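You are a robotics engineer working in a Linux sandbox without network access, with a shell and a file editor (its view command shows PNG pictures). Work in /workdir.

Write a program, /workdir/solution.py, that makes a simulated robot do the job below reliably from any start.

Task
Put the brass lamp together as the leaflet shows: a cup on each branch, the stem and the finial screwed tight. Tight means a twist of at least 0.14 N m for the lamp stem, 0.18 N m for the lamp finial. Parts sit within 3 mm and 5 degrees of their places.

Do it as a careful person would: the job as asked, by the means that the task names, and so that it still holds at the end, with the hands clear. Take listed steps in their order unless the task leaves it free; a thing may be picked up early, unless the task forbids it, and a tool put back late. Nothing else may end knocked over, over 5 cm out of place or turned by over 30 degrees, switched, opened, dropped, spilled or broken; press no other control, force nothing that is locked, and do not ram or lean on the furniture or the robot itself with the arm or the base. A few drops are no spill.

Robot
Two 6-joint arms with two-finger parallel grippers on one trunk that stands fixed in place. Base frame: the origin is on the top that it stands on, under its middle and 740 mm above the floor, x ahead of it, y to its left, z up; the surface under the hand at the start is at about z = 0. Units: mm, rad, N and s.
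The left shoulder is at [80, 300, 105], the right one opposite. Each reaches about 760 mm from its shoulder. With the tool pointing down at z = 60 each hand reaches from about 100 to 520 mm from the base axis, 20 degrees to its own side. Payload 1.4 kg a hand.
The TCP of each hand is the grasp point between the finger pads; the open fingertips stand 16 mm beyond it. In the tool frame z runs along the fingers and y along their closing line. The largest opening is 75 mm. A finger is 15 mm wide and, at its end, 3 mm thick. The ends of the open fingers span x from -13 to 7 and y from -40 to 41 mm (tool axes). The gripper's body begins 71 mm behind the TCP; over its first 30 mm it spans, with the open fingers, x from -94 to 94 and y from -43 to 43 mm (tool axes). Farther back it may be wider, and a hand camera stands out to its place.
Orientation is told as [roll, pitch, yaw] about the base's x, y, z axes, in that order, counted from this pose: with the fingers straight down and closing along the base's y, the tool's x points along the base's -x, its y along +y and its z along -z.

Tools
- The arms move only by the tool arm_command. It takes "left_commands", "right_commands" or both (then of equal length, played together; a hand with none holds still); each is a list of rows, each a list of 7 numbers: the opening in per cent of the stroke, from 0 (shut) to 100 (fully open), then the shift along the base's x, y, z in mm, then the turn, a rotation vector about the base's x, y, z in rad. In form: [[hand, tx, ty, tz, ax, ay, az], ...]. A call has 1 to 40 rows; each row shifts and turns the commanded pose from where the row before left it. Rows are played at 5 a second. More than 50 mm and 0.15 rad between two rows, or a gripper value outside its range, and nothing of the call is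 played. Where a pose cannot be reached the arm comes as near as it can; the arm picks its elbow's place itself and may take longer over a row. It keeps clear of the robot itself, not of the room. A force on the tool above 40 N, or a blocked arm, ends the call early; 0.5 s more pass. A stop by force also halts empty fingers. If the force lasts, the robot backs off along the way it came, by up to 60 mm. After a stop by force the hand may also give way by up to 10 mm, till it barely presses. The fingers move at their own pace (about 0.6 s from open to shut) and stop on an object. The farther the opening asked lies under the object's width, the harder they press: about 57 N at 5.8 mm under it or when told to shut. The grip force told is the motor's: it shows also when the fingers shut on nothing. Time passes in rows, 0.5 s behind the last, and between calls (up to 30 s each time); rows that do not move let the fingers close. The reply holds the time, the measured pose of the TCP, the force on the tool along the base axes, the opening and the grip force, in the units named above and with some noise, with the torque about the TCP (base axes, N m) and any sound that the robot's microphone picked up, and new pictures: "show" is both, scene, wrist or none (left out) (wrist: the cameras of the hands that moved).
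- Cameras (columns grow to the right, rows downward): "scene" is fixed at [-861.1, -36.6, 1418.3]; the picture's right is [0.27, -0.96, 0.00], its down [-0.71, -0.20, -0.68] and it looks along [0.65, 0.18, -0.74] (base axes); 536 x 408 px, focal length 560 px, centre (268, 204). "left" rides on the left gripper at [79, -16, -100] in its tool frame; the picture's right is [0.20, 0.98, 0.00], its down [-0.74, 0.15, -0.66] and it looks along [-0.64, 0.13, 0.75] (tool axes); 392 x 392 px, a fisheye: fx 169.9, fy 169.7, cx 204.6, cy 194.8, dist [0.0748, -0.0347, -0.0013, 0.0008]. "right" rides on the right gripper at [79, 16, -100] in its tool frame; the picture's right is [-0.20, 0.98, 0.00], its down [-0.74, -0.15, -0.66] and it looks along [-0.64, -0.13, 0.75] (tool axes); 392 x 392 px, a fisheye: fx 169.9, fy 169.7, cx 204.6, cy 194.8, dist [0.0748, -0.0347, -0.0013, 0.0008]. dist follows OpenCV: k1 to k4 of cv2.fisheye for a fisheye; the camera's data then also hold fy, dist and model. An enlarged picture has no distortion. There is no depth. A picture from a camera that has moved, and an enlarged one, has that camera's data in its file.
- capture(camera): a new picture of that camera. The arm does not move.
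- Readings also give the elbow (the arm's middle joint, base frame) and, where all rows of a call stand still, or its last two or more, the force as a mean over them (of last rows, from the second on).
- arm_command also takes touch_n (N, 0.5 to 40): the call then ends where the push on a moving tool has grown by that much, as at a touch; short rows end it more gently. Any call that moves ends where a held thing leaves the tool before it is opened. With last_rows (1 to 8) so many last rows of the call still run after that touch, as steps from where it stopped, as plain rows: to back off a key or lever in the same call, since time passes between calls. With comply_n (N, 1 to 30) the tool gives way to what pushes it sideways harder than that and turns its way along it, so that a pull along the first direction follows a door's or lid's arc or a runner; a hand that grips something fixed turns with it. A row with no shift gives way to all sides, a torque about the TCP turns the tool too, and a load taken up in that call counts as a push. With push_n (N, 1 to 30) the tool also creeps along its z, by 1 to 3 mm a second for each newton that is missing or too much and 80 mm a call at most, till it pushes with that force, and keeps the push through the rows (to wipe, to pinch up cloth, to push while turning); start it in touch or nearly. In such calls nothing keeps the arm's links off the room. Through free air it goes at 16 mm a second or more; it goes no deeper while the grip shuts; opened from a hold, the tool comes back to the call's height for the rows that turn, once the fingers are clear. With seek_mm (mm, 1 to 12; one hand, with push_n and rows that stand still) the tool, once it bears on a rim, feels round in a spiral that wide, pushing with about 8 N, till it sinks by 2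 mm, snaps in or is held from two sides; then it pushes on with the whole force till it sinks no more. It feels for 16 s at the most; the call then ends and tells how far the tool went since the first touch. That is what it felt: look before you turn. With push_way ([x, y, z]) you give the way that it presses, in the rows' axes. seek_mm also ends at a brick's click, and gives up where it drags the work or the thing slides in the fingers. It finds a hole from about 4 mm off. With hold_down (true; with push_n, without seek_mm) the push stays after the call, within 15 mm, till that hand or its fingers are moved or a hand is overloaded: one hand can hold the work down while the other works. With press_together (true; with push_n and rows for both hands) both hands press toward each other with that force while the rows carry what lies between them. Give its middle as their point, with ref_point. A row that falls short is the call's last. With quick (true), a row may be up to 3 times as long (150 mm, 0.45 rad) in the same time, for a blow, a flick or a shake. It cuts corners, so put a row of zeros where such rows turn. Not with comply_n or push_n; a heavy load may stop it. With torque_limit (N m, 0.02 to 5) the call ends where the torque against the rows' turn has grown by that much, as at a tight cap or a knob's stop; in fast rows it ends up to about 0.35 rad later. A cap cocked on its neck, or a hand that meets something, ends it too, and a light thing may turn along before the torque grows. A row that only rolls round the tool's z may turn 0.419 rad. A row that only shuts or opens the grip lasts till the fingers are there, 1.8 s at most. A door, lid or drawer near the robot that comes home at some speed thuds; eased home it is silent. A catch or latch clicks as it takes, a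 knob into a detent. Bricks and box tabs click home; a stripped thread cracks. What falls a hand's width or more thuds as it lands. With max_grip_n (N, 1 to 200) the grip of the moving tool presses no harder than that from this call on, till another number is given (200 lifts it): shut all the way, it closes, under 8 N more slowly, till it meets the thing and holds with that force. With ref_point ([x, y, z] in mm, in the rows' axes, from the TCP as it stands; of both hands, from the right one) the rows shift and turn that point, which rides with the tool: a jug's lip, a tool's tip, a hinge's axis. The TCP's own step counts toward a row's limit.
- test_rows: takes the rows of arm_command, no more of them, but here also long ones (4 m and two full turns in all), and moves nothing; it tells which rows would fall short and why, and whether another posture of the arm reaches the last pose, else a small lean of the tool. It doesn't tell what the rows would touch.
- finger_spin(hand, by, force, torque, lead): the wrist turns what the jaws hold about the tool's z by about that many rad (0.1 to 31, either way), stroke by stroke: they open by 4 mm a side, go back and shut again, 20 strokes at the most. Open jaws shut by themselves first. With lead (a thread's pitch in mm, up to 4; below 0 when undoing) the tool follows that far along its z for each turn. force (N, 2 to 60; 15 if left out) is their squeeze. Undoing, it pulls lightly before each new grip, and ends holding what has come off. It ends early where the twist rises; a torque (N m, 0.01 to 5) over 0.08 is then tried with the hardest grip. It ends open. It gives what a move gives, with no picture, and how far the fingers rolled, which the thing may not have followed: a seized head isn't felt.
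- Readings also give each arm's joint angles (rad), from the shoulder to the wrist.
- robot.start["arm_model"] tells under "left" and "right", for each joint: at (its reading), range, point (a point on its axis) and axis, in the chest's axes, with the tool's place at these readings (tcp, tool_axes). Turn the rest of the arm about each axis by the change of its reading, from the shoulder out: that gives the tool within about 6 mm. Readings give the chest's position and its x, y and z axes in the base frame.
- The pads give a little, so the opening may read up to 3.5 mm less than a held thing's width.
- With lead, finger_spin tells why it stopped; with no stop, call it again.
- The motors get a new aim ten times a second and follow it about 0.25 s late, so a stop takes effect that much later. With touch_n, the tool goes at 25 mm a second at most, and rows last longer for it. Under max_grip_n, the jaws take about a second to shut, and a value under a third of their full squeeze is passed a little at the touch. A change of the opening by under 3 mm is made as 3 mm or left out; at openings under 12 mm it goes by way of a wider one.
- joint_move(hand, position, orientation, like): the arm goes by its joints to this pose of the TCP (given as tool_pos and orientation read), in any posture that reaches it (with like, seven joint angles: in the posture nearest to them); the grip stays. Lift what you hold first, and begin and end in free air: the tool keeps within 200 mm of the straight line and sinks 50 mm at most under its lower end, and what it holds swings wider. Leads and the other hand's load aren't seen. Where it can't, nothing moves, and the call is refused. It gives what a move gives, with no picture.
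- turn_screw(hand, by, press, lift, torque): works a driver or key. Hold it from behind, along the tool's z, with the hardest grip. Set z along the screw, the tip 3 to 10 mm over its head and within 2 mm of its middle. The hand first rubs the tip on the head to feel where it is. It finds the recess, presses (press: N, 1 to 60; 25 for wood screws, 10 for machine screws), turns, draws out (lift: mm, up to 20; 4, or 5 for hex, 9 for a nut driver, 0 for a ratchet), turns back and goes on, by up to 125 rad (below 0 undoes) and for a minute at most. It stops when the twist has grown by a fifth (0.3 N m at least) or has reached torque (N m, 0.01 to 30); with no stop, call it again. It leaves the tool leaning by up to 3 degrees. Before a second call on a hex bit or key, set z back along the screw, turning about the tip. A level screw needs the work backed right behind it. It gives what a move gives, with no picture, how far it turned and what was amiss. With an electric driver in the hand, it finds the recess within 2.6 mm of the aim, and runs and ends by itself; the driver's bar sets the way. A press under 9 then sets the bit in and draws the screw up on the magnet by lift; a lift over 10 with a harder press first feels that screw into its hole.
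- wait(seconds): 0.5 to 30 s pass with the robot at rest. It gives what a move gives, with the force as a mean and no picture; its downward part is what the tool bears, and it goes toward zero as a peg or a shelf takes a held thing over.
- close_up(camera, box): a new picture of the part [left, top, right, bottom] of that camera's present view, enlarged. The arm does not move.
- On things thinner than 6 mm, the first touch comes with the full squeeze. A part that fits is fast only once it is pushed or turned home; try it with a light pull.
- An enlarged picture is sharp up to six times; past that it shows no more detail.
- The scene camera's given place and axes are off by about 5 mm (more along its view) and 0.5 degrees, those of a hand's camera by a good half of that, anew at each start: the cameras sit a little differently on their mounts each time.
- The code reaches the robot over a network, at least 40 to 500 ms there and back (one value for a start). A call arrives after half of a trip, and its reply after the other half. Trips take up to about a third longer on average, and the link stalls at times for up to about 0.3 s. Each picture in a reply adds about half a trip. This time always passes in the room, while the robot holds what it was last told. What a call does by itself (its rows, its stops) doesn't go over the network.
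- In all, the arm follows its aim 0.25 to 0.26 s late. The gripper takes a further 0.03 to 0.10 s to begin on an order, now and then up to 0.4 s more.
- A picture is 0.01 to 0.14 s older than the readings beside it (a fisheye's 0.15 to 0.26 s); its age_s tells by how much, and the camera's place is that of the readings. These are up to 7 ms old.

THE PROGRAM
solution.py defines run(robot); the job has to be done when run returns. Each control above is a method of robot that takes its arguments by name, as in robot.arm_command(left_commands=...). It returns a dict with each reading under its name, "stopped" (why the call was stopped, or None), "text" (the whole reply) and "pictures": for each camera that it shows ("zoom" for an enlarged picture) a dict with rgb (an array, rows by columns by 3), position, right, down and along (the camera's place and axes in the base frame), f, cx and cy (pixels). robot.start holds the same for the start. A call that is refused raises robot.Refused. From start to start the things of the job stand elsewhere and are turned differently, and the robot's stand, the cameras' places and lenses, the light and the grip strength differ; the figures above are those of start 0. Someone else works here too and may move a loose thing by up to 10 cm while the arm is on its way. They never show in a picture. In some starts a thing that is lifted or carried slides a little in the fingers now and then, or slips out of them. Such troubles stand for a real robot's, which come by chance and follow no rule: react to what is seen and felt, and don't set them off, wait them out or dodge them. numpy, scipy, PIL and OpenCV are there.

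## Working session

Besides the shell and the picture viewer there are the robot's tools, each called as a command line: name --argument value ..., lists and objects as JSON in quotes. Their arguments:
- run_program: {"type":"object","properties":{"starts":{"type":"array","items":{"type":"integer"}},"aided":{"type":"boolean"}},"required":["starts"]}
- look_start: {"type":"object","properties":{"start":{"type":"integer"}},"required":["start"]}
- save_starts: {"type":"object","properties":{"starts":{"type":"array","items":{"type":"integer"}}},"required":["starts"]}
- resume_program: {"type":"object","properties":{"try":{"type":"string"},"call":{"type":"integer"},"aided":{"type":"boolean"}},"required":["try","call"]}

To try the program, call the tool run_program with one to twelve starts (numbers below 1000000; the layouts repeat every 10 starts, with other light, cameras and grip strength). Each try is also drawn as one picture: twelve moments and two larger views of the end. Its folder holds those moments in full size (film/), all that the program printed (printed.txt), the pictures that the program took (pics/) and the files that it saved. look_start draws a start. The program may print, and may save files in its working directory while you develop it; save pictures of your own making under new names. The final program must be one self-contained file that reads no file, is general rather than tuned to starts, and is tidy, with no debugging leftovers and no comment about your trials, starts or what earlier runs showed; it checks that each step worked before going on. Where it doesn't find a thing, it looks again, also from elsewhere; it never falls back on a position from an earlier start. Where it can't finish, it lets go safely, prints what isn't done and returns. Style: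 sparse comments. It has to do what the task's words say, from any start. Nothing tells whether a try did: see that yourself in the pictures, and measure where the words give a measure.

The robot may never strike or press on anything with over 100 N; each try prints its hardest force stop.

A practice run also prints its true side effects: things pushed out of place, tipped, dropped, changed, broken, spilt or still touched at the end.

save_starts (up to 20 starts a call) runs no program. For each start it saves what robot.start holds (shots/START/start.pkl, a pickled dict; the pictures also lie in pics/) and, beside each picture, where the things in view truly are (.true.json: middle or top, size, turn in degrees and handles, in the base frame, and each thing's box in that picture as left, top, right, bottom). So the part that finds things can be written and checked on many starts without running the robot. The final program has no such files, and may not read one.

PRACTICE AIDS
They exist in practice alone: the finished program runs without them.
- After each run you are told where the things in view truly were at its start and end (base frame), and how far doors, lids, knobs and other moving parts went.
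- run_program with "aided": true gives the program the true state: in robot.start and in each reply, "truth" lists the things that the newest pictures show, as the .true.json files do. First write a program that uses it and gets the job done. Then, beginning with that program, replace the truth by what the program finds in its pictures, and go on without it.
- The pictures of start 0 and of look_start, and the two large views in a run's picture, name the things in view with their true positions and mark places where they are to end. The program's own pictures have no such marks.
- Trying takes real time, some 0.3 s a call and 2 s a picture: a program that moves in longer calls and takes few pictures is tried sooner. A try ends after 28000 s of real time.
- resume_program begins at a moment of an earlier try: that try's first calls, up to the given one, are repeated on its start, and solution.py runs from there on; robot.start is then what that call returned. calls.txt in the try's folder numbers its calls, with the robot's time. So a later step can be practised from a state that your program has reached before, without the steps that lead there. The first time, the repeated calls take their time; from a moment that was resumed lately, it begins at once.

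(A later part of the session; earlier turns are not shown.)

```bash
cd /workdir; wc -l src/*.py; cat src/a_geom.py src/b_parts.py src/d_body.py
```

```text
   256 src/a_geom.py
    76 src/b_parts.py
   197 src/c_vision.py
   113 src/d_body.py
    80 src/e_belief.py
   179 src/f_arm.py
   272 src/g_world.py
   111 src/h_moves.py
   160 src/i_grasps.py
   247 src/j_handle.py
   172 src/k_plan.py
   332 src/l_find.py
   221 src/m_main.py
  2416 total
"""Assembles the brass lamp: branches, cups, stem, drip dish, spacer, bowl, finial."""
import cv2
import numpy as np
from scipy.optimize import least_squares, linear_sum_assignment
from scipy.sparse.csgraph import dijkstra
from scipy.spatial import ConvexHull, cKDTree
from scipy.spatial.distance import cdist
from scipy.spatial.transform import Rotation

DEG = np.pi / 180
EX, EY, EZ = np.eye(3)


# ---------------------------------------------------------------- poses

def rot(vector):
    return cv2.Rodrigues(np.asarray(vector, float))[0]


def rotvec(matrix):
    return Rotation.from_matrix(matrix[:3, :3]).as_rotvec()


def rx(a):
    c, s = np.cos(a), np.sin(a)
    return np.array([[1, 0, 0], [0, c, -s], [0, s, c]])


def ry(a):
    c, s = np.cos(a), np.sin(a)
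    return np.array([[c, 0, s], [0, 1, 0], [-s, 0, c]])


def rz(a):
    c, s = np.cos(a), np.sin(a)
    return np.array([[c, -s, 0], [s, c, 0], [0, 0, 1]])


def pose(R=None, p=(0, 0, 0)):
    T = np.eye(4)
    if R is not None:
        T[:3, :3] = R
    T[:3, 3] = p
    return T


def shift(x=0., y=0., z=0.):
    return pose(None, (x, y, z))


def inv(T):
    return pose(T[:3, :3].T, -T[:3, :3].T @ T[:3, 3])


def apply(T, points):
    return np.asarray(points, float) @ T[:3, :3].T + T[:3, 3]


def twist(d):
    return pose(rot(d[3:]), d[:3])


def untwist(T):
    return np.r_[T[:3, 3], rotvec(T)]


def skew(v):
    return np.array([[0, -v[2], v[1]], [v[2], 0, -v[0]], [-v[1], v[0], 0]])


def adjoint(T):
    R = T[:3, :3]
    return np.block([[R, skew(T[:3, 3]) @ R], [np.zeros((3, 3)), R]])


def spread(mm, degrees):
    """Covariance of a twist."""
    return np.diag(np.r_[np.broadcast_to(mm, 3), np.broadcast_to(degrees, 3) * DEG] ** 2)


def norm(v):
    return np.linalg.norm(v, axis=-1)


def unit(v):
    v = np.asarray(v, float)
    return v / np.maximum(norm(v), 1e-9)[..., None]


def wrap(a):
    return (a + np.pi) % (2 * np.pi) - np.pi


def angle(a, b):
    return np.arctan2(norm(np.cross(a, b)), np.dot(a, b))


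def swing(a, b):
    """The least rotation that takes direction a to b."""
    return rot(unit(np.cross(a, b)) * angle(a, b))


def heading(v):
    return np.arctan2(v[1], v[0])


# ---------------------------------------------------------------- shapes

SHARP = np.cos(32 * DEG)


class Lathe:
    """A turned solid; the profile (r, z) runs up its outside."""

    def __init__(self, profile, at=(0, 0, 0), step=2.):
        self.profile, self.at = np.array(profile, float), np.array(at, float)
        a, b = self.profile[:-1], self.profile[1:]
        self.normals = unit((b - a)[:, ::-1] * [1, -1])
        edges, flanks = [], []
        closed = np.allclose(a[0], b[-1])
        for k in range(0 if closed else 1, len(a)):
            r, z = a[k]
            if r > .5:
                t = np.linspace(0, 2 * np.pi, max(16, int(step ** -1 * 2 * np.pi * np.ceil(r - .3))), endpoint=False)
                out = np.c_[np.cos(t), np.sin(t), 0 * t]
                faces = [out * n[0] + EZ * n[1] for n in (self.normals[k - 1], self.normals[k])]
                edges.append(np.stack([out * r + EZ * z + self.at, np.cross(EZ, out), *faces], 1))
        for k in np.flatnonzero(np.abs(self.normals[:, 0]) > .05):
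            n = max(1, int(round(norm(b[k] - a[k]) / step)))
            flanks += [np.r_[a[k] + (b[k] - a[k]) * (i + .5) / n, self.normals[k]] for i in range(n)]
        self.edges, self.flanks = np.concatenate(edges), np.array(flanks)

    def outline(self, eye):
        """Points and normals where the line of sight grazes the flanks."""
        e = eye - self.at
        r, z, nr, nz = np.tile(self.flanks, (2, 1)).T
        c = (r - nz * (e[2] - z) / nr) / max(np.hypot(e[0], e[1]), 1e-6)
        t = heading(e) + np.arccos(np.clip(c, -1, 1)) * np.repeat([1, -1], len(self.flanks))
        points = np.c_[r * np.cos(t), r * np.sin(t), z] + self.at
        return points, np.c_[nr * np.cos(t), nr * np.sin(t), nz], np.abs(c) < 1

    def hides(self, eye, points):
        e, d = eye - self.at, points - eye
        (r0, z0), (r1, z1) = self.profile[:-1].T, self.profile[1:].T
        flat = np.abs(z1 - z0) < 1e-3
        dz = np.where(np.abs(d[:, 2:]) < 1e-9, 1e-9, d[:, 2:])
        A, B, C = (d[:, :2] ** 2).sum(1)[:, None], (d[:, :2] @ e[:2])[:, None], e[:2] @ e[:2]
        t = (z0[flat] - e[2]) / dz
        rr = A * t * t + 2 * B * t + C
        hit = ((t > 0) & (t < 1) & ((rr - r0[flat] ** 2) * (rr - r1[flat] ** 2) < 0)).any(1)
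        r0, z0, r1, z1 = r0[~flat], z0[~flat], r1[~flat], z1[~flat]
        k = (r1 - r0) / (z1 - z0)
        u, v = r0 + k * (e[2] - z0), k * dz
        a, b, c = A - v * v + 1e-12, B - u * v, C - u * u
        disc = b * b - a * c
        root = np.sqrt(np.maximum(disc, 0))
        for t in ((-b - root) / a, (-b + root) / a):
            z = e[2] + t * dz
            hit |= ((disc > 0) & (t > 0) & (t < 1) & ((z - z0) * (z - z1) < 0)).any(1)
        return hit

    def triangles(self):
        t = np.linspace(0, 2 * np.pi, 21)
        r, z = self.profile.T[:, :, None]
        grid = np.stack([r * np.cos(t), r * np.sin(t), z + 0 * t], -1) + self.at
        a, b, c, d = grid[:-1, :-1], grid[:-1, 1:], grid[1:, 1:], grid[1:, :-1]
        return np.concatenate([np.stack(f, -2).reshape(-1, 3, 3) for f in ((a, b, c), (a, c, d))])


class Block:
    """A solid with flat faces, given as convex pieces; loops are the outlines of its side faces."""

    def __init__(self, pieces, loops=(), width=0., T=np.eye(4), step=2.):
        faces, edges = [], []
        for piece in pieces:
            piece = np.array(piece, float)
            if piece.shape[1] == 2:
                piece = np.array([(x, y, z) for x, z in piece for y in (-width / 2, width / 2)])
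            hull = ConvexHull(piece := apply(T, piece))
            for corners, plane in zip(piece[hull.simplices], hull.equations):
                turn = np.cross(corners[1] - corners[0], corners[2] - corners[0]) @ plane[:3]
                faces.append(corners if turn > 0 else corners[::-1])
        for loop, w in loops:
            a = np.array([(x, 0, z) for x, z in loop], float)
            along = np.roll(a, -1, 0) - a
            normals = np.cross(EY, unit(along))
            for k in range(len(a)):
                lines = [(a[k] + side * w / 2 * EY, along[k], normals[k], side * EY) for side in (-1, 1)]
                lines.append((a[k] - w / 2 * EY, w * EY, normals[k - 1], normals[k]))
                for start, run, n1, n2 in lines:
                    n = max(1, int(round(norm(run) / step)))
                    edges += [(start + run * (i + .5) / n, unit(run), n1, n2) for i in range(n)]
        self.faces = np.array(faces)
        self.edges = np.array(edges).reshape(-1, 4, 3) @ T[:3, :3].T
        self.edges[:, 0] += T[:3, 3]

    def hides(self, eye, points):
        f = self.faces - eye
        n = np.cross(f[:, 1] - f[:, 0], f[:, 2] - f[:, 0])
        offset = (n * f[:, 0]).sum(1)
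        f, n, offset = f[offset < 0], n[offset < 0], offset[offset < 0]
        d = points - eye
        hit = d @ n.T < offset
        for k in range(3):
            hit &= d @ np.cross(f[:, k], f[:, k - 2]).T <= 0
        return hit.any(1)

    def triangles(self):
        return self.faces


class Shape:
    def __init__(self, *solids):
        self.solids = solids
        self.edges = np.concatenate([s.edges for s in solids])
        self.faces = np.concatenate([s.triangles() for s in solids])
        corners = self.faces.reshape(-1, 3)
        self.hull = corners[ConvexHull(corners).vertices]
        self.middle = (corners.min(0) + corners.max(0)) / 2
        self.radius = norm(corners - self.middle).max()

    def surface(self, gap):
        """Points on the surface, about gap apart."""
        a, b, c = self.faces.transpose(1, 0, 2)
        counts = np.ceil(np.max([norm(b - a), norm(c - b), norm(a - c)], 0) / gap * 1.5 + 1e-6).astype(int)
        points = []
        for n in np.unique(counts):
            weights = np.array([(i, j, n - i - j) for i in range(n + 1) for j in range(n + 1 - i)]) / n
            points.append((weights @ self.faces[counts == n]).reshape(-1, 3))
        points = np.vstack(points)
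        points = points[np.argsort(-norm(points - self.middle))]
        return points[np.unique(np.round(points / gap), axis=0, return_index=True)[1]]

    def hides(self, eye, points):
        hit = np.zeros(len(points), bool)
        d = unit(points - eye)
        near = np.flatnonzero(norm(np.cross(d, self.middle - eye)) < self.radius)
        for solid in self.solids:
            near = near[~hit[near]]
            hit[near] = solid.hides(eye, points[near])
        return hit

    def candidates(self, eye):
        """Edge points, the normals of their sight planes, outward directions, use and contour flags."""
        p, t, n1, n2 = self.edges.transpose(1, 0, 2)
        v = eye - p
        front1, front2 = (n1 * v).sum(1) > 0, (n2 * v).sum(1) > 0
        m, out = unit(np.cross(v, t)), unit(n1 + n2)
        m *= np.where((m * out).sum(1) < 0, -1, 1)[:, None]
        contour = front1 != front2
        rows = [(p, m, out, contour | (front1 & front2 & ((n1 * n2).sum(1) < SHARP)), contour)]
        for solid in self.solids:
            if isinstance(solid, Lathe):
                p, n, ok = solid.outline(eye)
                rows.append((p, n, n, ok, ok))
        return [np.concatenate(column) for column in zip(*rows)]
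# ---------------------------------------------------------------- the parts (mm; z up as assembled)

def box(x0, x1, z0, z1):
    return [(x0, z0), (x1, z0), (x1, z1), (x0, z1)]


DIM = dict(
    foot=[(0, 0), (66, 0), (66, 4.9), (60, 4.9), (60.5, 9), (56.8, 14.5), (39, 24.2), (25, 33), (15.1, 45), (11.5, 54.5),
          (18.9, 58.8), (18.9, 62.8), (12.1, 67), (12.1, 83), (44, 83), (44, 87), (16, 87), (16, 109), (3.55, 109),
          (3.55, 117.9), (2.8, 119), (0, 119)],
    socket=[30, 9.82, 6, 7.25, 3.3, 87, 106.55],
    tab=[(-4.9, 0), (4.9, 0), (6.85, 3.3), (6.85, 41.9), (0, 51.9), (-6.85, 41.9), (-6.85, 3.3)],
    lower=[(6.85, 31.7), (17.3, 35.1), (21.2, 35.6), (25.5, 34.4), (28.2, 32), (40.2, 14.1), (44.3, 10.6), (50.9, 8.2),
           (68.3, 8.2), (73.8, 10.6), (77.8, 14.7), (80, 19.8), (80, 30.9)],
    upper=[(6.85, 39.4), (15.8, 42.5), (21.6, 43.1), (28.9, 41.2), (34.1, 36.6), (46, 19), (48.3, 17.1), (52, 15.5),
           (66.8, 15.5), (70.3, 17.2), (71.8, 19), (72.6, 21), (72.6, 30.9)],
    thick=[5.6],
    peg=[(0, 30.9), (4.8, 30.9), (11, 35), (11, 37.1), (3.55, 37.1), (3.55, 46), (2, 49.2), (0, 49.2)],
    pegx=[76.3],
    cup=[(0, 14), (4, 14), (4, 0), (11.9, 0), (11.9, 2.9), (7.9, 7), (7.9, 11.1), (18.7, 17.8), (21.7, 22.7), (22.85, 31.9),
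         (20.2, 31.9), (20.2, 24.1), (13, 20), (0, 18)],
    dish=[(4.5, 0), (22, 0), (29.2, 1.8), (29.25, 10), (26.65, 10), (25.1, 7), (12.1, 7), (11.1, 10), (4.5, 10), (4.5, 0)],
    spacer=[(4.5, 0), (11, 0), (16, 3.08), (17.95, 7), (17.95, 15), (16, 18.92), (11, 22), (4.5, 22), (4.5, 0)],
    bowl=[(4.45, 0), (19.6, 0), (38, 4.2), (47.9, 13.1), (47.9, 16.1), (45.35, 16.1), (40, 11.4), (33, 7), (11, 4.2), (11, 22.1),
          (4.45, 22.1), (4.45, 0)],
    stem=[(0, 14), (4, 14), (4, 1.5), (5.5, 0), (16, 0), (16, 12.1), (9, 19.1), (14.5, 34.2), (14.5, 52.4), (7.8, 66.6),
          (13.9, 72.6), (13.9, 75.7), (3.6, 75.7), (3.6, 137.8), (2.8, 139.2), (0, 139.2)],
    can=[(0, 0), (28.5, 0), (28.5, 192), (26, 195), (0, 195)],
    finial=[(0, 12), (4, 12), (4, 1.5), (5.5, 0), (13, 0), (13, 14), (8.1, 17.7), (6.9, 22), (12.4, 30), (10.9, 38), (.9, 58), (0, 58)],
)


def build(name, D=DIM):
    if name == 'foot':
        x, a, b, c, d, z0, z1 = D['socket']
        solids = [Lathe(D['foot'], step=3.)]
        for k in range(5):
            T = pose(rz(k * 72 * DEG)) @ pose(rx(90 * DEG), (x, 0, (z0 + z1) / 2))
            walls = [box(-a, -c, -b, b), box(c, a, -b, b), box(-c, c, -b, -d), box(-c, c, d, b)]
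            solids.append(Block(walls, [(box(-a, a, -b, b), z1 - z0), (box(-c, c, -d, d)[::-1], z1 - z0)], z1 - z0, T))
        return Shape(*solids)
    if name == 'branch':
        tab, lower, upper, w = [list(map(tuple, D[k])) for k in ('tab', 'lower', 'upper')] + [D['thick'][0]]
        bar = [[lower[k], lower[k + 1], upper[k + 1], upper[k]] for k in range(len(lower) - 1)]
        loop = tab[:3] + lower + upper[::-1] + tab[3:]
        return Shape(Block([tab] + bar, [(loop, w)], w), Lathe(D['peg'], (D['pegx'][0], 0, 0), 1.5))
    if name == 'rack':
        bars = [(box(-105, 105, 0, 6), 110, 0), (box(-100, 100, 6, 14), 16, 31)]
        bars += [(box(x - 9, x + 9, 6, 26), 24, -32) for x in range(-84, 85, 42)]
        return Shape(*[Block([side], [(side, w)], w, shift(y=y), 4.) for side, w, y in bars])
    return Shape(Lathe(D[name]))


SHAPES = {name: build(name) for name in ('foot', 'branch', 'cup', 'dish', 'spacer', 'bowl', 'stem', 'finial', 'rack', 'can')}


def resting(kind, down, weight):
    """The pose of a part on the table, on the face of its hull that lies this way from its centre of weight."""
    hull = SHAPES[kind].hull
    faces = ConvexHull(hull).equations
    normal = faces[np.argmax(faces[:, :3] @ down / -(faces[:, :3] @ weight + faces[:, 3])), :3]
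    if kind != 'branch':
        normal = np.array([np.hypot(*normal[:2]), 0, normal[2]])
    R = swing(normal, -EZ) if normal[2] < .99 else rx(np.pi)
    return pose(R, np.r_[-(R @ SHAPES[kind].middle)[:2], -(hull @ R[2]).min()])


# how each part may lie about; the first way is upright
RESTS = {kind: [resting(kind, down, np.array(weight)) for down in downs] for kind, weight, downs in (
    ('foot', (0, 0, 30), [-EZ]), ('branch', (36, 0, 25), [-EZ, EY, -EY]), ('cup', (0, 0, 17), [-EZ, EZ, EX]),
    ('dish', (0, 0, 4), [-EZ, EZ]), ('spacer', (0, 0, 11), [-EZ, EX]), ('bowl', (0, 0, 8), [-EZ, EZ]),
    ('stem', (0, 0, 40), [-EZ, EX]), ('finial', (0, 0, 20), [-EZ, EX]),
    ('rack', (0, 0, 4), [-EZ]), ('can', (0, 0, 99), [-EZ]))}
MASS = dict(branch=.05, cup=.12, dish=.12, spacer=.12, bowl=.28, stem=.37, finial=.13)
LEAN = np.array([150., 0, 266])
LEAFLET = Shape(Block([[(0, 0), (150, 266), (170, 0)]], width=420))
# ---------------------------------------------------------------- the robot's build

SIDES = {'left': 1, 'right': -1}
DOWN = np.diag([-1., 1., -1.])
LOW = np.array([-2.583, -1.536, .53, -1.536, .33, -2.059])
HIGH = np.array([2.583, 2.059, 3.054, 1.536, 2.81, 2.059])
AXES = (2, 1, 1, 1, 0, 2)
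ZEROS = np.array([0, 0, 1, 1, 1, 0]) * np.pi / 2
LINKS = np.array([(0, 0, 0), (20, 0, 0), (0, 0, 264), (245, 0, 60), (0, 0, -74), (0, 0, 0)])
TOOL = pose(DOWN, (-44, 0, -166.3))
STROKE = 75.


def chain(base, q):
    """The frames of the six links and the tool, for any array of joint angles."""
    q = np.asarray(q, float) - ZEROS
    c, s, T, frames = np.cos(q), np.sin(q), base, []
    for k, axis in enumerate(AXES):
        step = np.zeros(q.shape[:-1] + (4, 4))
        i, j = (axis + 1) % 3, (axis + 2) % 3
        step[..., axis, axis] = step[..., 3, 3] = 1
        step[..., i, i] = step[..., j, j] = c[..., k]
        step[..., j, i], step[..., i, j], step[..., :3, 3] = s[..., k], -s[..., k], LINKS[k]
        frames.append(T := T @ step)
    return np.stack(frames + [T @ TOOL], -3)


def joint_axes(frames):
    return np.stack([frames[..., k, :3, axis] for k, axis in enumerate(AXES)], -2)


def joint_steps(frames):
    """The turns of the joints that shift the tool by a millimetre along x, y and z."""
    axes = joint_axes(frames)
    J = np.concatenate([np.cross(axes, frames[..., 6:, :3, 3] - frames[..., :6, :3, 3]) / 1000, axes], -1)
    return np.linalg.solve(J @ np.swapaxes(J, -1, -2) + .015 ** 2 * np.eye(6), J[..., :3]) / 1000


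def solve(base, T):
    """Joint angles for any array of tool poses; nan where out of reach."""
    W = inv(base) @ T @ inv(TOOL)
    x, y, z = np.moveaxis(W[..., :3, 3], -1, 0)
    turn = np.arctan2(y, x)
    c, s = np.cos(turn)[..., None], np.sin(turn)[..., None]
    ahead, aside = c * W[..., 0, :3] + s * W[..., 1, :3], c * W[..., 1, :3] - s * W[..., 0, :3]
    pitch = np.arctan2(ahead[..., 2], W[..., 2, 2])
    u, v = np.hypot(x, y) - 20 + 74 * np.sin(pitch), z + 74 * np.cos(pitch)
    forearm = np.hypot(245, 60)
    k = (u * u + v * v - 264 ** 2 - forearm ** 2) / (2 * 264 * forearm)
    bend = np.arccos(np.where(np.abs(k) < 1, k, np.nan))
    q1 = np.arctan2(u, v) - np.arctan2(forearm * np.sin(bend), 264 + forearm * k)
    q2 = bend + np.arctan2(60, 245)
    return np.stack([turn, q1, q2, pitch + np.pi - q1 - q2, np.arccos(np.clip(aside[..., 2], -1, 1)),
                     np.arctan2(aside[..., 0], aside[..., 1])], -1)


def leeway(q):
    """How far the joints are from their stops."""
    return np.nan_to_num(np.minimum(q - LOW, HIGH - q).min(-1), nan=-9)


def beads(a, b, radius, gap=None):
    """A row of balls (x, y, z, radius) from a to b."""
    n = int(np.ceil(norm(np.subtract(b, a)) / (gap or radius))) + 1
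    return np.c_[np.linspace(a, b, n), np.full(n, radius)]


def finger_balls():
    rows = []
    for z in (14.5, 12, 9, 5.5, 1.5, -3, -8, -14, -21, -29, -38, -50):
        r = np.interp(z, (-52, -10, 16), (10.5, 3.3, 1.5))
        back = np.interp(z, (-50, -40, -28, -10, 16), (-92, -53, -37, -20, 2.5))
        y = .04 * (16 - z) + r
        rows.append(beads((7.3 - r, y, z), (min(back + r, 7.3 - r), y, z), r, 1.5 * r + .5))
    return np.vstack(rows)


FINGER = finger_balls()
PALM = np.vstack([beads((-84, y, -71), (-2, y, -71), 12, 14) for y in (-30, -15, 0, 15, 30)]
                 + [beads((-44, 0, -100), (-44, 0, -165), 32, 22), beads((-80, -10, -92), (-80, 10, -92), 16)])
LIMBS = {0: beads((0, 0, -90), (12, 0, 0), 45, 30),
         1: np.vstack([beads((0, 0, 50), (0, 0, 220), 35, 28), beads((0, -14, 264), (0, 14, 264), 44)]),
         2: np.vstack([beads((20, 0, 55), (190, 0, 60), 34, 28), beads((245, -10, 60), (245, 10, 60), 38)]),
         3: np.vstack([beads((50, 0, -74), (66, 0, -74), 37), beads((20, 0, -25), (50, 0, -45), 30)])}
MAST = np.vstack([beads((0, 0, 10), (-5, 0, 50), 56), beads((-5, 0, 85), (-155, 0, 560), 30, 24), beads((-155, 0, 560), (-155, 0, 720), 40)])


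def hand_balls(opening, eye):
    """The fingers, the palm and the camera on its stalk, in the tool's frame."""
    finger = FINGER + [0, opening / 2, 0, 0]
    stalk = np.array([-10, 0, -114, 8]) + np.arange(9)[:, None] / 8 * np.r_[eye + [16, 0, 107], 0]
    stalk[-1, 3] = 17
    return np.vstack([finger, finger * [1, -1, 1, 1], PALM, stalk])


def moved(T, balls):
    """Balls carried by any array of poses."""
    centres = balls[:, :3] @ np.swapaxes(T[..., :3, :3], -1, -2) + T[..., None, :3, 3]
    return np.concatenate([centres, np.broadcast_to(balls[:, 3:], centres.shape[:-1] + (1,))], -1)


class Balls:
    """Balls as something that blocks the view."""

    def __init__(self, balls):
        self.balls = balls

    def hides(self, eye, points):
        c, d = self.balls[:, :3] - eye, points - eye
        length = norm(d)[:, None]
        along = np.clip(unit(d) @ c.T, 0, length)
        miss = (c * c).sum(1) - 2 * along * (unit(d) @ c.T) + along ** 2
        return ((miss < self.balls[:, 3] ** 2) & (along < length) & (norm(c) > self.balls[:, 3] + 12)).any(1)
```

```bash
cd /workdir; cat src/c_vision.py src/e_belief.py
```

```text
# ---------------------------------------------------------------- pictures

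class View:
    """A picture with its camera; T is the camera's pose as told."""

    def __init__(self, picture):
        self.rgb = np.ascontiguousarray(picture['rgb'])
        self.h, self.w = self.rgb.shape[:2]
        self.f, self.centre = picture['f'], np.array([picture['cx'], picture['cy']])
        self.dist = picture.get('dist') if picture.get('model') == 'fisheye' else None
        u, _, v = np.linalg.svd(np.array([picture[k] for k in ('right', 'down', 'along')]).T)
        self.T = pose(u @ v, picture['position'])
        self._tensor, self._maps = None, {}

    def bend(self, t):
        return t * np.polyval([*self.dist[::-1], 1], t * t)

    def project(self, P):
        """Pixel indices of points given in the camera's frame."""
        if self.dist is None:
            xy = P[..., :2] / np.maximum(P[..., 2:], 1.)
        else:
            xy = unit(P[..., :2]) * self.bend(np.arctan2(norm(P[..., :2]), P[..., 2]))[..., None]
        return self.f * xy + self.centre - .5

    def rays(self, pixels):
        xy = (np.asarray(pixels, float) + .5 - self.centre) / self.f
        if self.dist is None:
            return unit(np.concatenate([xy, np.ones_like(xy[..., :1])], -1))
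        grid = np.linspace(0, 1.4, 141)
        t = np.interp(norm(xy), self.bend(grid), grid)[..., None]
        return np.concatenate([unit(xy) * np.sin(t), np.cos(t)], -1)

    def inside(self, u, border=3):
        return (u > border).all(-1) & (u < [self.w - 1 - border, self.h - 1 - border]).all(-1)

    def box_for(self, P, border):
        """The box whose enlargement shows the points P (camera frame)."""
        size = np.array([self.w, self.h])
        if self.dist is None:
            u = np.clip(self.project(P) + .5, 0, size)
            half = np.clip((np.ptp(u, axis=0) / size).max() * (.5 + border), 1 / 14, .5) * size
            middle = np.clip((u.min(0) + u.max(0)) / 2, half, size - half)
            return np.r_[middle - half, middle + half]
        xy = np.clip(P[:, :2] / np.maximum(P[:, 2:], 1.), -1.5, 1.5)
        middle = (xy.min(0) + xy.max(0)) / 2
        wanted = np.r_[middle, max(np.ptp(xy, axis=0).max() * (.5 + border), .17)]
        shape = np.array([(-1, -.3), (1, -.3), (-1, .3), (1, .3)])

        def miss(box):
            rays = self.rays(box[:2] + box[2] * shape - .5)
            corners = rays[:, :2] / rays[:, 2:]
            return np.r_[(corners.min(0) + corners.max(0)) / 2, np.ptp(corners, axis=0).max() / 2] - wanted

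        box = least_squares(miss, np.r_[self.project(np.r_[middle, 1.]), 20.], bounds=([0, 0, 10], [*size, 190])).x
        return np.clip(box[:2] + box[2] * shape[[0, 3]], 0, size).ravel()

    def tensor(self):
        """Colour gradient tensor, relative to the local brightness."""
        if self._tensor is None:
            image = cv2.GaussianBlur(self.rgb.astype(np.float32), (0, 0), .8)
            level = cv2.GaussianBlur(image.mean(2), (0, 0), 8) + 40
            gx, gy = (cv2.Scharr(image, -1, *d) / (32 * level[..., None]) for d in ((1, 0), (0, 1)))
            self._tensor = np.dstack([(gx * gx).sum(2), (gx * gy).sum(2), (gy * gy).sum(2)])
        return self._tensor

    def edge_maps(self, scale):
        """Edge strength in eight directions, on a grid coarser by scale."""
        if scale not in self._maps:
            xx, xy, yy = self.tensor().transpose(2, 0, 1)
            size = np.sqrt(xx + yy)
            sharp = np.maximum(size - .7 * cv2.GaussianBlur(size, (0, 0), 2.5) - .01, 0)
            strength, direction = sharp / (sharp + .03), np.arctan2(2 * xy, xx - yy)
            maps = []
            for k in range(8):
                m = strength * np.maximum(np.cos(direction - k * np.pi / 4), 0) ** 2
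                m = cv2.dilate(m.astype(np.float32), np.ones((scale | 1, scale | 1), np.uint8))
                m = cv2.GaussianBlur(m, (0, 0), .6 * scale)[::scale, ::scale]
                maps.append(m - .5 * cv2.blur(m, (9, 9)))
            self._maps[scale] = np.array(maps)
        return self._maps[scale]

    def peaks(self, u, n, reach):
        """Offsets and strengths of the edges met along the normals n from the pixels u."""
        steps = np.arange(-reach - 1, reach + 2, dtype=np.float32)
        t = n[:, ::-1] * [-1, 1]
        tensor = 0
        for side in (-1.5, 0, 1.5):
            at = ((u + side * t)[:, None] + steps[:, None] * n[:, None]).astype(np.float32)
            tensor = tensor + cv2.remap(self.tensor(), at, None, cv2.INTER_LINEAR) / 3
        c2, s2 = (n[:, :1] ** 2 - n[:, 1:] ** 2), 2 * n[:, :1] * n[:, 1:]
        g = np.sqrt(np.maximum((tensor[..., 0] - tensor[..., 2]) * c2 + 2 * tensor[..., 1] * s2, 0))
        a, b, c = g[:, :-2], g[:, 1:-1], g[:, 2:]
        curve = np.maximum(2 * b - a - c, 1e-9)
        offsets = steps[1:-1] + np.clip((c - a) / (2 * curve), -.5, .5)
        size = np.maximum(np.minimum(b, 5 * curve) - .015, 0)
        strength = np.where((b >= a) & (b > c), size / (size + .05), 0)
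        best = np.argsort(-strength, 1)[:, :5]
        return np.take_along_axis(offsets, best, 1), np.take_along_axis(strength, best, 1)


def visible_edges(view, shape, T, others=()):
    """The edges of a shape at pose T (camera frame) that neither it nor the others hide."""
    eye = inv(T)[:3, 3]
    p, m, out, use, contour = shape.candidates(eye)
    P = apply(T, p)
    index = np.flatnonzero(use & (P[:, 2] > 15) & view.inside(view.project(P)))
    probe = p[index] + .25 * out[index] + .4 * unit(eye - p[index])
    seen = ~shape.hides(eye, probe)
    for other, S in others:
        back = inv(S)
        seen[seen] = ~other.hides(back[:3, 3], apply(back @ T, probe[seen]))
    index = index[seen]
    return p[index], m[index], contour[index], index


def linearise(view, T, p, m):
    """Pixels, image normals and the pixel shift along them for a twist of the shape."""
    P, M = apply(T, p), m @ T[:3, :3].T
    gain = view.f / (P[:, 2] * norm(M[:, :2]))
    return view.project(P), unit(M[:, :2]), np.c_[m, np.cross(p, m)] * gain[:, None]


def slide(view, u, n, reach, scale):
    """Edge score for each shift of the pixels u within reach, and the grid's half width."""
    maps = view.edge_maps(scale)
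    r = int(np.ceil(reach / scale))
    padded = np.pad(maps, ((0, 0), (r, r + 1), (r, r + 1)))
    channel = np.round(np.arctan2(n[:, 1], n[:, 0]) / (np.pi / 8)).astype(int) % 8
    score = np.zeros((2 * r + 1, 2 * r + 1), np.float32)
    for k, (x, y) in zip(channel, np.round(u / scale).astype(int)):
        score += padded[k, y:y + 2 * r + 1, x:x + 2 * r + 1]
    return score / max(len(u), 1), r


class Fit:
    """A shape's pose in the camera's frame, the information on its twist, and the share of edges found."""

    def __init__(self, T, info=np.zeros((6, 6)), quality=0., count=0):
        self.T, self.info, self.quality, self.count = T, info, quality, count


def refine(view, shape, T, prior, cov, others=(), widths=(3., 2., 1.3, .9, .7)):
    stiffness = np.linalg.inv(cov)
    for width in widths:
        p, m, contour, _ = visible_edges(view, shape, T, others)
        if len(p) < 12:
            return Fit(T)
        u, n, J = linearise(view, T, p, m)
        offsets, strength = view.peaks(u, n, int(3 * width + 2))
        share = np.where(contour, 1., .6)
        away, d = untwist(inv(prior) @ T), np.zeros(6)
        for _ in range(6):
            w = strength * np.exp(-.5 * ((offsets - (J @ d)[:, None]) / width) ** 2)
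            total = w.sum(1)
            weight = share * total / (total + .25) / (3 * width ** 2)
            info = J.T @ (J * weight[:, None])
            pull = J.T @ (weight * (w * offsets).sum(1) / (total + 1e-9))
            d = np.linalg.solve(info + stiffness, pull - stiffness @ away)
        T = T @ twist(d)
    found = w.max(1) / (w.max(1) + .15)
    return Fit(T, info, (share * found).sum() / share.sum(), len(p))


def fit(view, shape, prior, cov, others=(), tries=3, fan=True):
    """Fits a shape near its prior pose (camera frame): a search over turns and shifts, then all six freedoms."""
    p, m, _, _ = visible_edges(view, shape, prior, others)
    if len(p) < 12:
        return Fit(prior)
    u, n, J = linearise(view, prior, p, m)
    centre = p.mean(0)
    P = apply(prior, centre)
    lever = prior[:3, :3] @ np.c_[np.eye(3), -skew(centre)]
    G = view.f / P[2] * np.c_[np.eye(2), -P[:2] / P[2]] @ lever
    S = G @ cov @ G.T
    gain = cov @ G.T @ np.linalg.inv(S)
    rest = cov - gain @ G @ cov
    blur = np.sqrt(((J @ rest) * J).sum(1).mean())
    if fan and blur > 7:
        size, axes = np.linalg.eigh(rest)
        root = axes * np.sqrt(np.maximum(size, 0))
        widest = root @ np.linalg.svd(J @ root, full_matrices=False)[2][0]
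        fits = [fit(view, shape, prior @ twist(k * widest), cov - .85 * np.outer(widest, widest), others, 2, False)
                for k in (0, -.7, .7, -1.5, 1.5)]
        return max(fits, key=lambda f: f.quality * f.count ** .2)
    reach = min(3 * np.sqrt(np.linalg.eigvalsh(S).max()), 150) + 2
    scale = int(np.clip(max(blur, reach / 30), 1, 4))
    pick = slice(None, None, 1 + len(u) // 500)
    score, r = slide(view, u[pick], n[pick], reach, scale)
    grid = np.dstack(np.meshgrid(*[np.arange(-r, r + 1) * scale] * 2))
    score = score * np.exp(-.02 * ((grid @ np.linalg.inv(S + 4 * np.eye(2))) * grid).sum(2))
    tops = (score >= cv2.dilate(score, np.ones((5, 5), np.uint8))) & (score >= .7 * score.max())
    starts = grid[tops][np.argsort(-score[tops])[:tries]]
    first = float(np.clip(blur, 1.5, 6))
    widths = [w for w in (6., 4., 2.8, 2.) if w < first * 1.3] + [1.4, 1., .7]
    fits = [refine(view, shape, prior @ twist(gain @ s), prior, cov, others, widths) for s in starts]
    return max(fits, key=lambda f: f.quality, default=Fit(prior))
# ---------------------------------------------------------------- what is believed about poses

class Belief:
    """One Kalman filter over the poses of things, of the cameras and the arms' errors."""

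    def __init__(self):
        self.P, self.members = np.zeros((0, 0)), []

    def add(self, member, cov):
        n = len(self.P)
        self.members.append(member)
        self.P = np.pad(self.P, (0, len(cov)))
        self.P[n:, n:] = cov
        return slice(n, len(self.P))

    def relative(self, a, b):
        """The pose of b in a (None: the table's frame) and its Jacobian."""
        if a is None:
            return b.T, adjoint(inv(b.T)) @ b.jacobian()
        return inv(a.T) @ b.T, adjoint(inv(b.T)) @ (b.jacobian() - a.jacobian())

    def expect(self, a, b):
        T, H = self.relative(a, b)
        return T, H @ self.P @ H.T

    def absorb(self, a, b, best, info, noise):
        """Takes in a fit whose most likely pose, under the expectation widened by noise, is best."""
        total = np.zeros(len(self.P))
        for _ in range(3):
            T, H = self.relative(a, b)
            S = H @ self.P @ H.T + noise
            K = self.P @ H.T @ np.linalg.inv(S)
            step = K @ (untwist(inv(T) @ best) + H @ total) - total
            total += step
            for member in self.members:
                member.nudge(step[member.index])
        self.P -= K @ (S - np.linalg.inv(np.linalg.inv(S) + info)) @ K.T
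        self.P = (self.P + self.P.T) / 2

    def measure(self, a, b, seen, info):
        noise = spread(.02, .02)
        T, S = self.expect(a, b)
        d = np.linalg.solve(np.linalg.inv(S + noise) + info, info @ untwist(inv(T) @ seen))
        self.absorb(a, b, T @ twist(d), info, noise)


class Frame:
    """An uncertain pose, fixed to a parent frame or to the table."""

    def __init__(self, belief, parent, local, cov):
        self.belief, self.parent, self.local = belief, parent, local
        self.index = belief.add(self, cov)

    @property
    def T(self):
        return self.parent.T @ self.local if self.parent else self.local

    def nudge(self, d):
        self.local = self.local @ twist(d)

    def jacobian(self):
        J = self.parent.jacobian() if self.parent else np.zeros((6, len(self.belief.P)))
        J[:, self.index] += adjoint(self.T)
        return J

    def loosen(self, cov):
        self.belief.P[self.index, self.index] += cov

    def reset(self, parent, local, cov):
        self.parent, self.local = parent, local
        self.belief.P[self.index] = self.belief.P[:, self.index] = 0
        self.loosen(cov)

    def attach(self, parent, cov):
        """Stays where it is, but rides on parent from now on."""
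        self.local, H = self.belief.relative(parent, self)
        self.parent, P = parent, self.belief.P
        P[self.index] = H @ P
        P[:, self.index] = P @ H.T
        self.loosen(cov)
```

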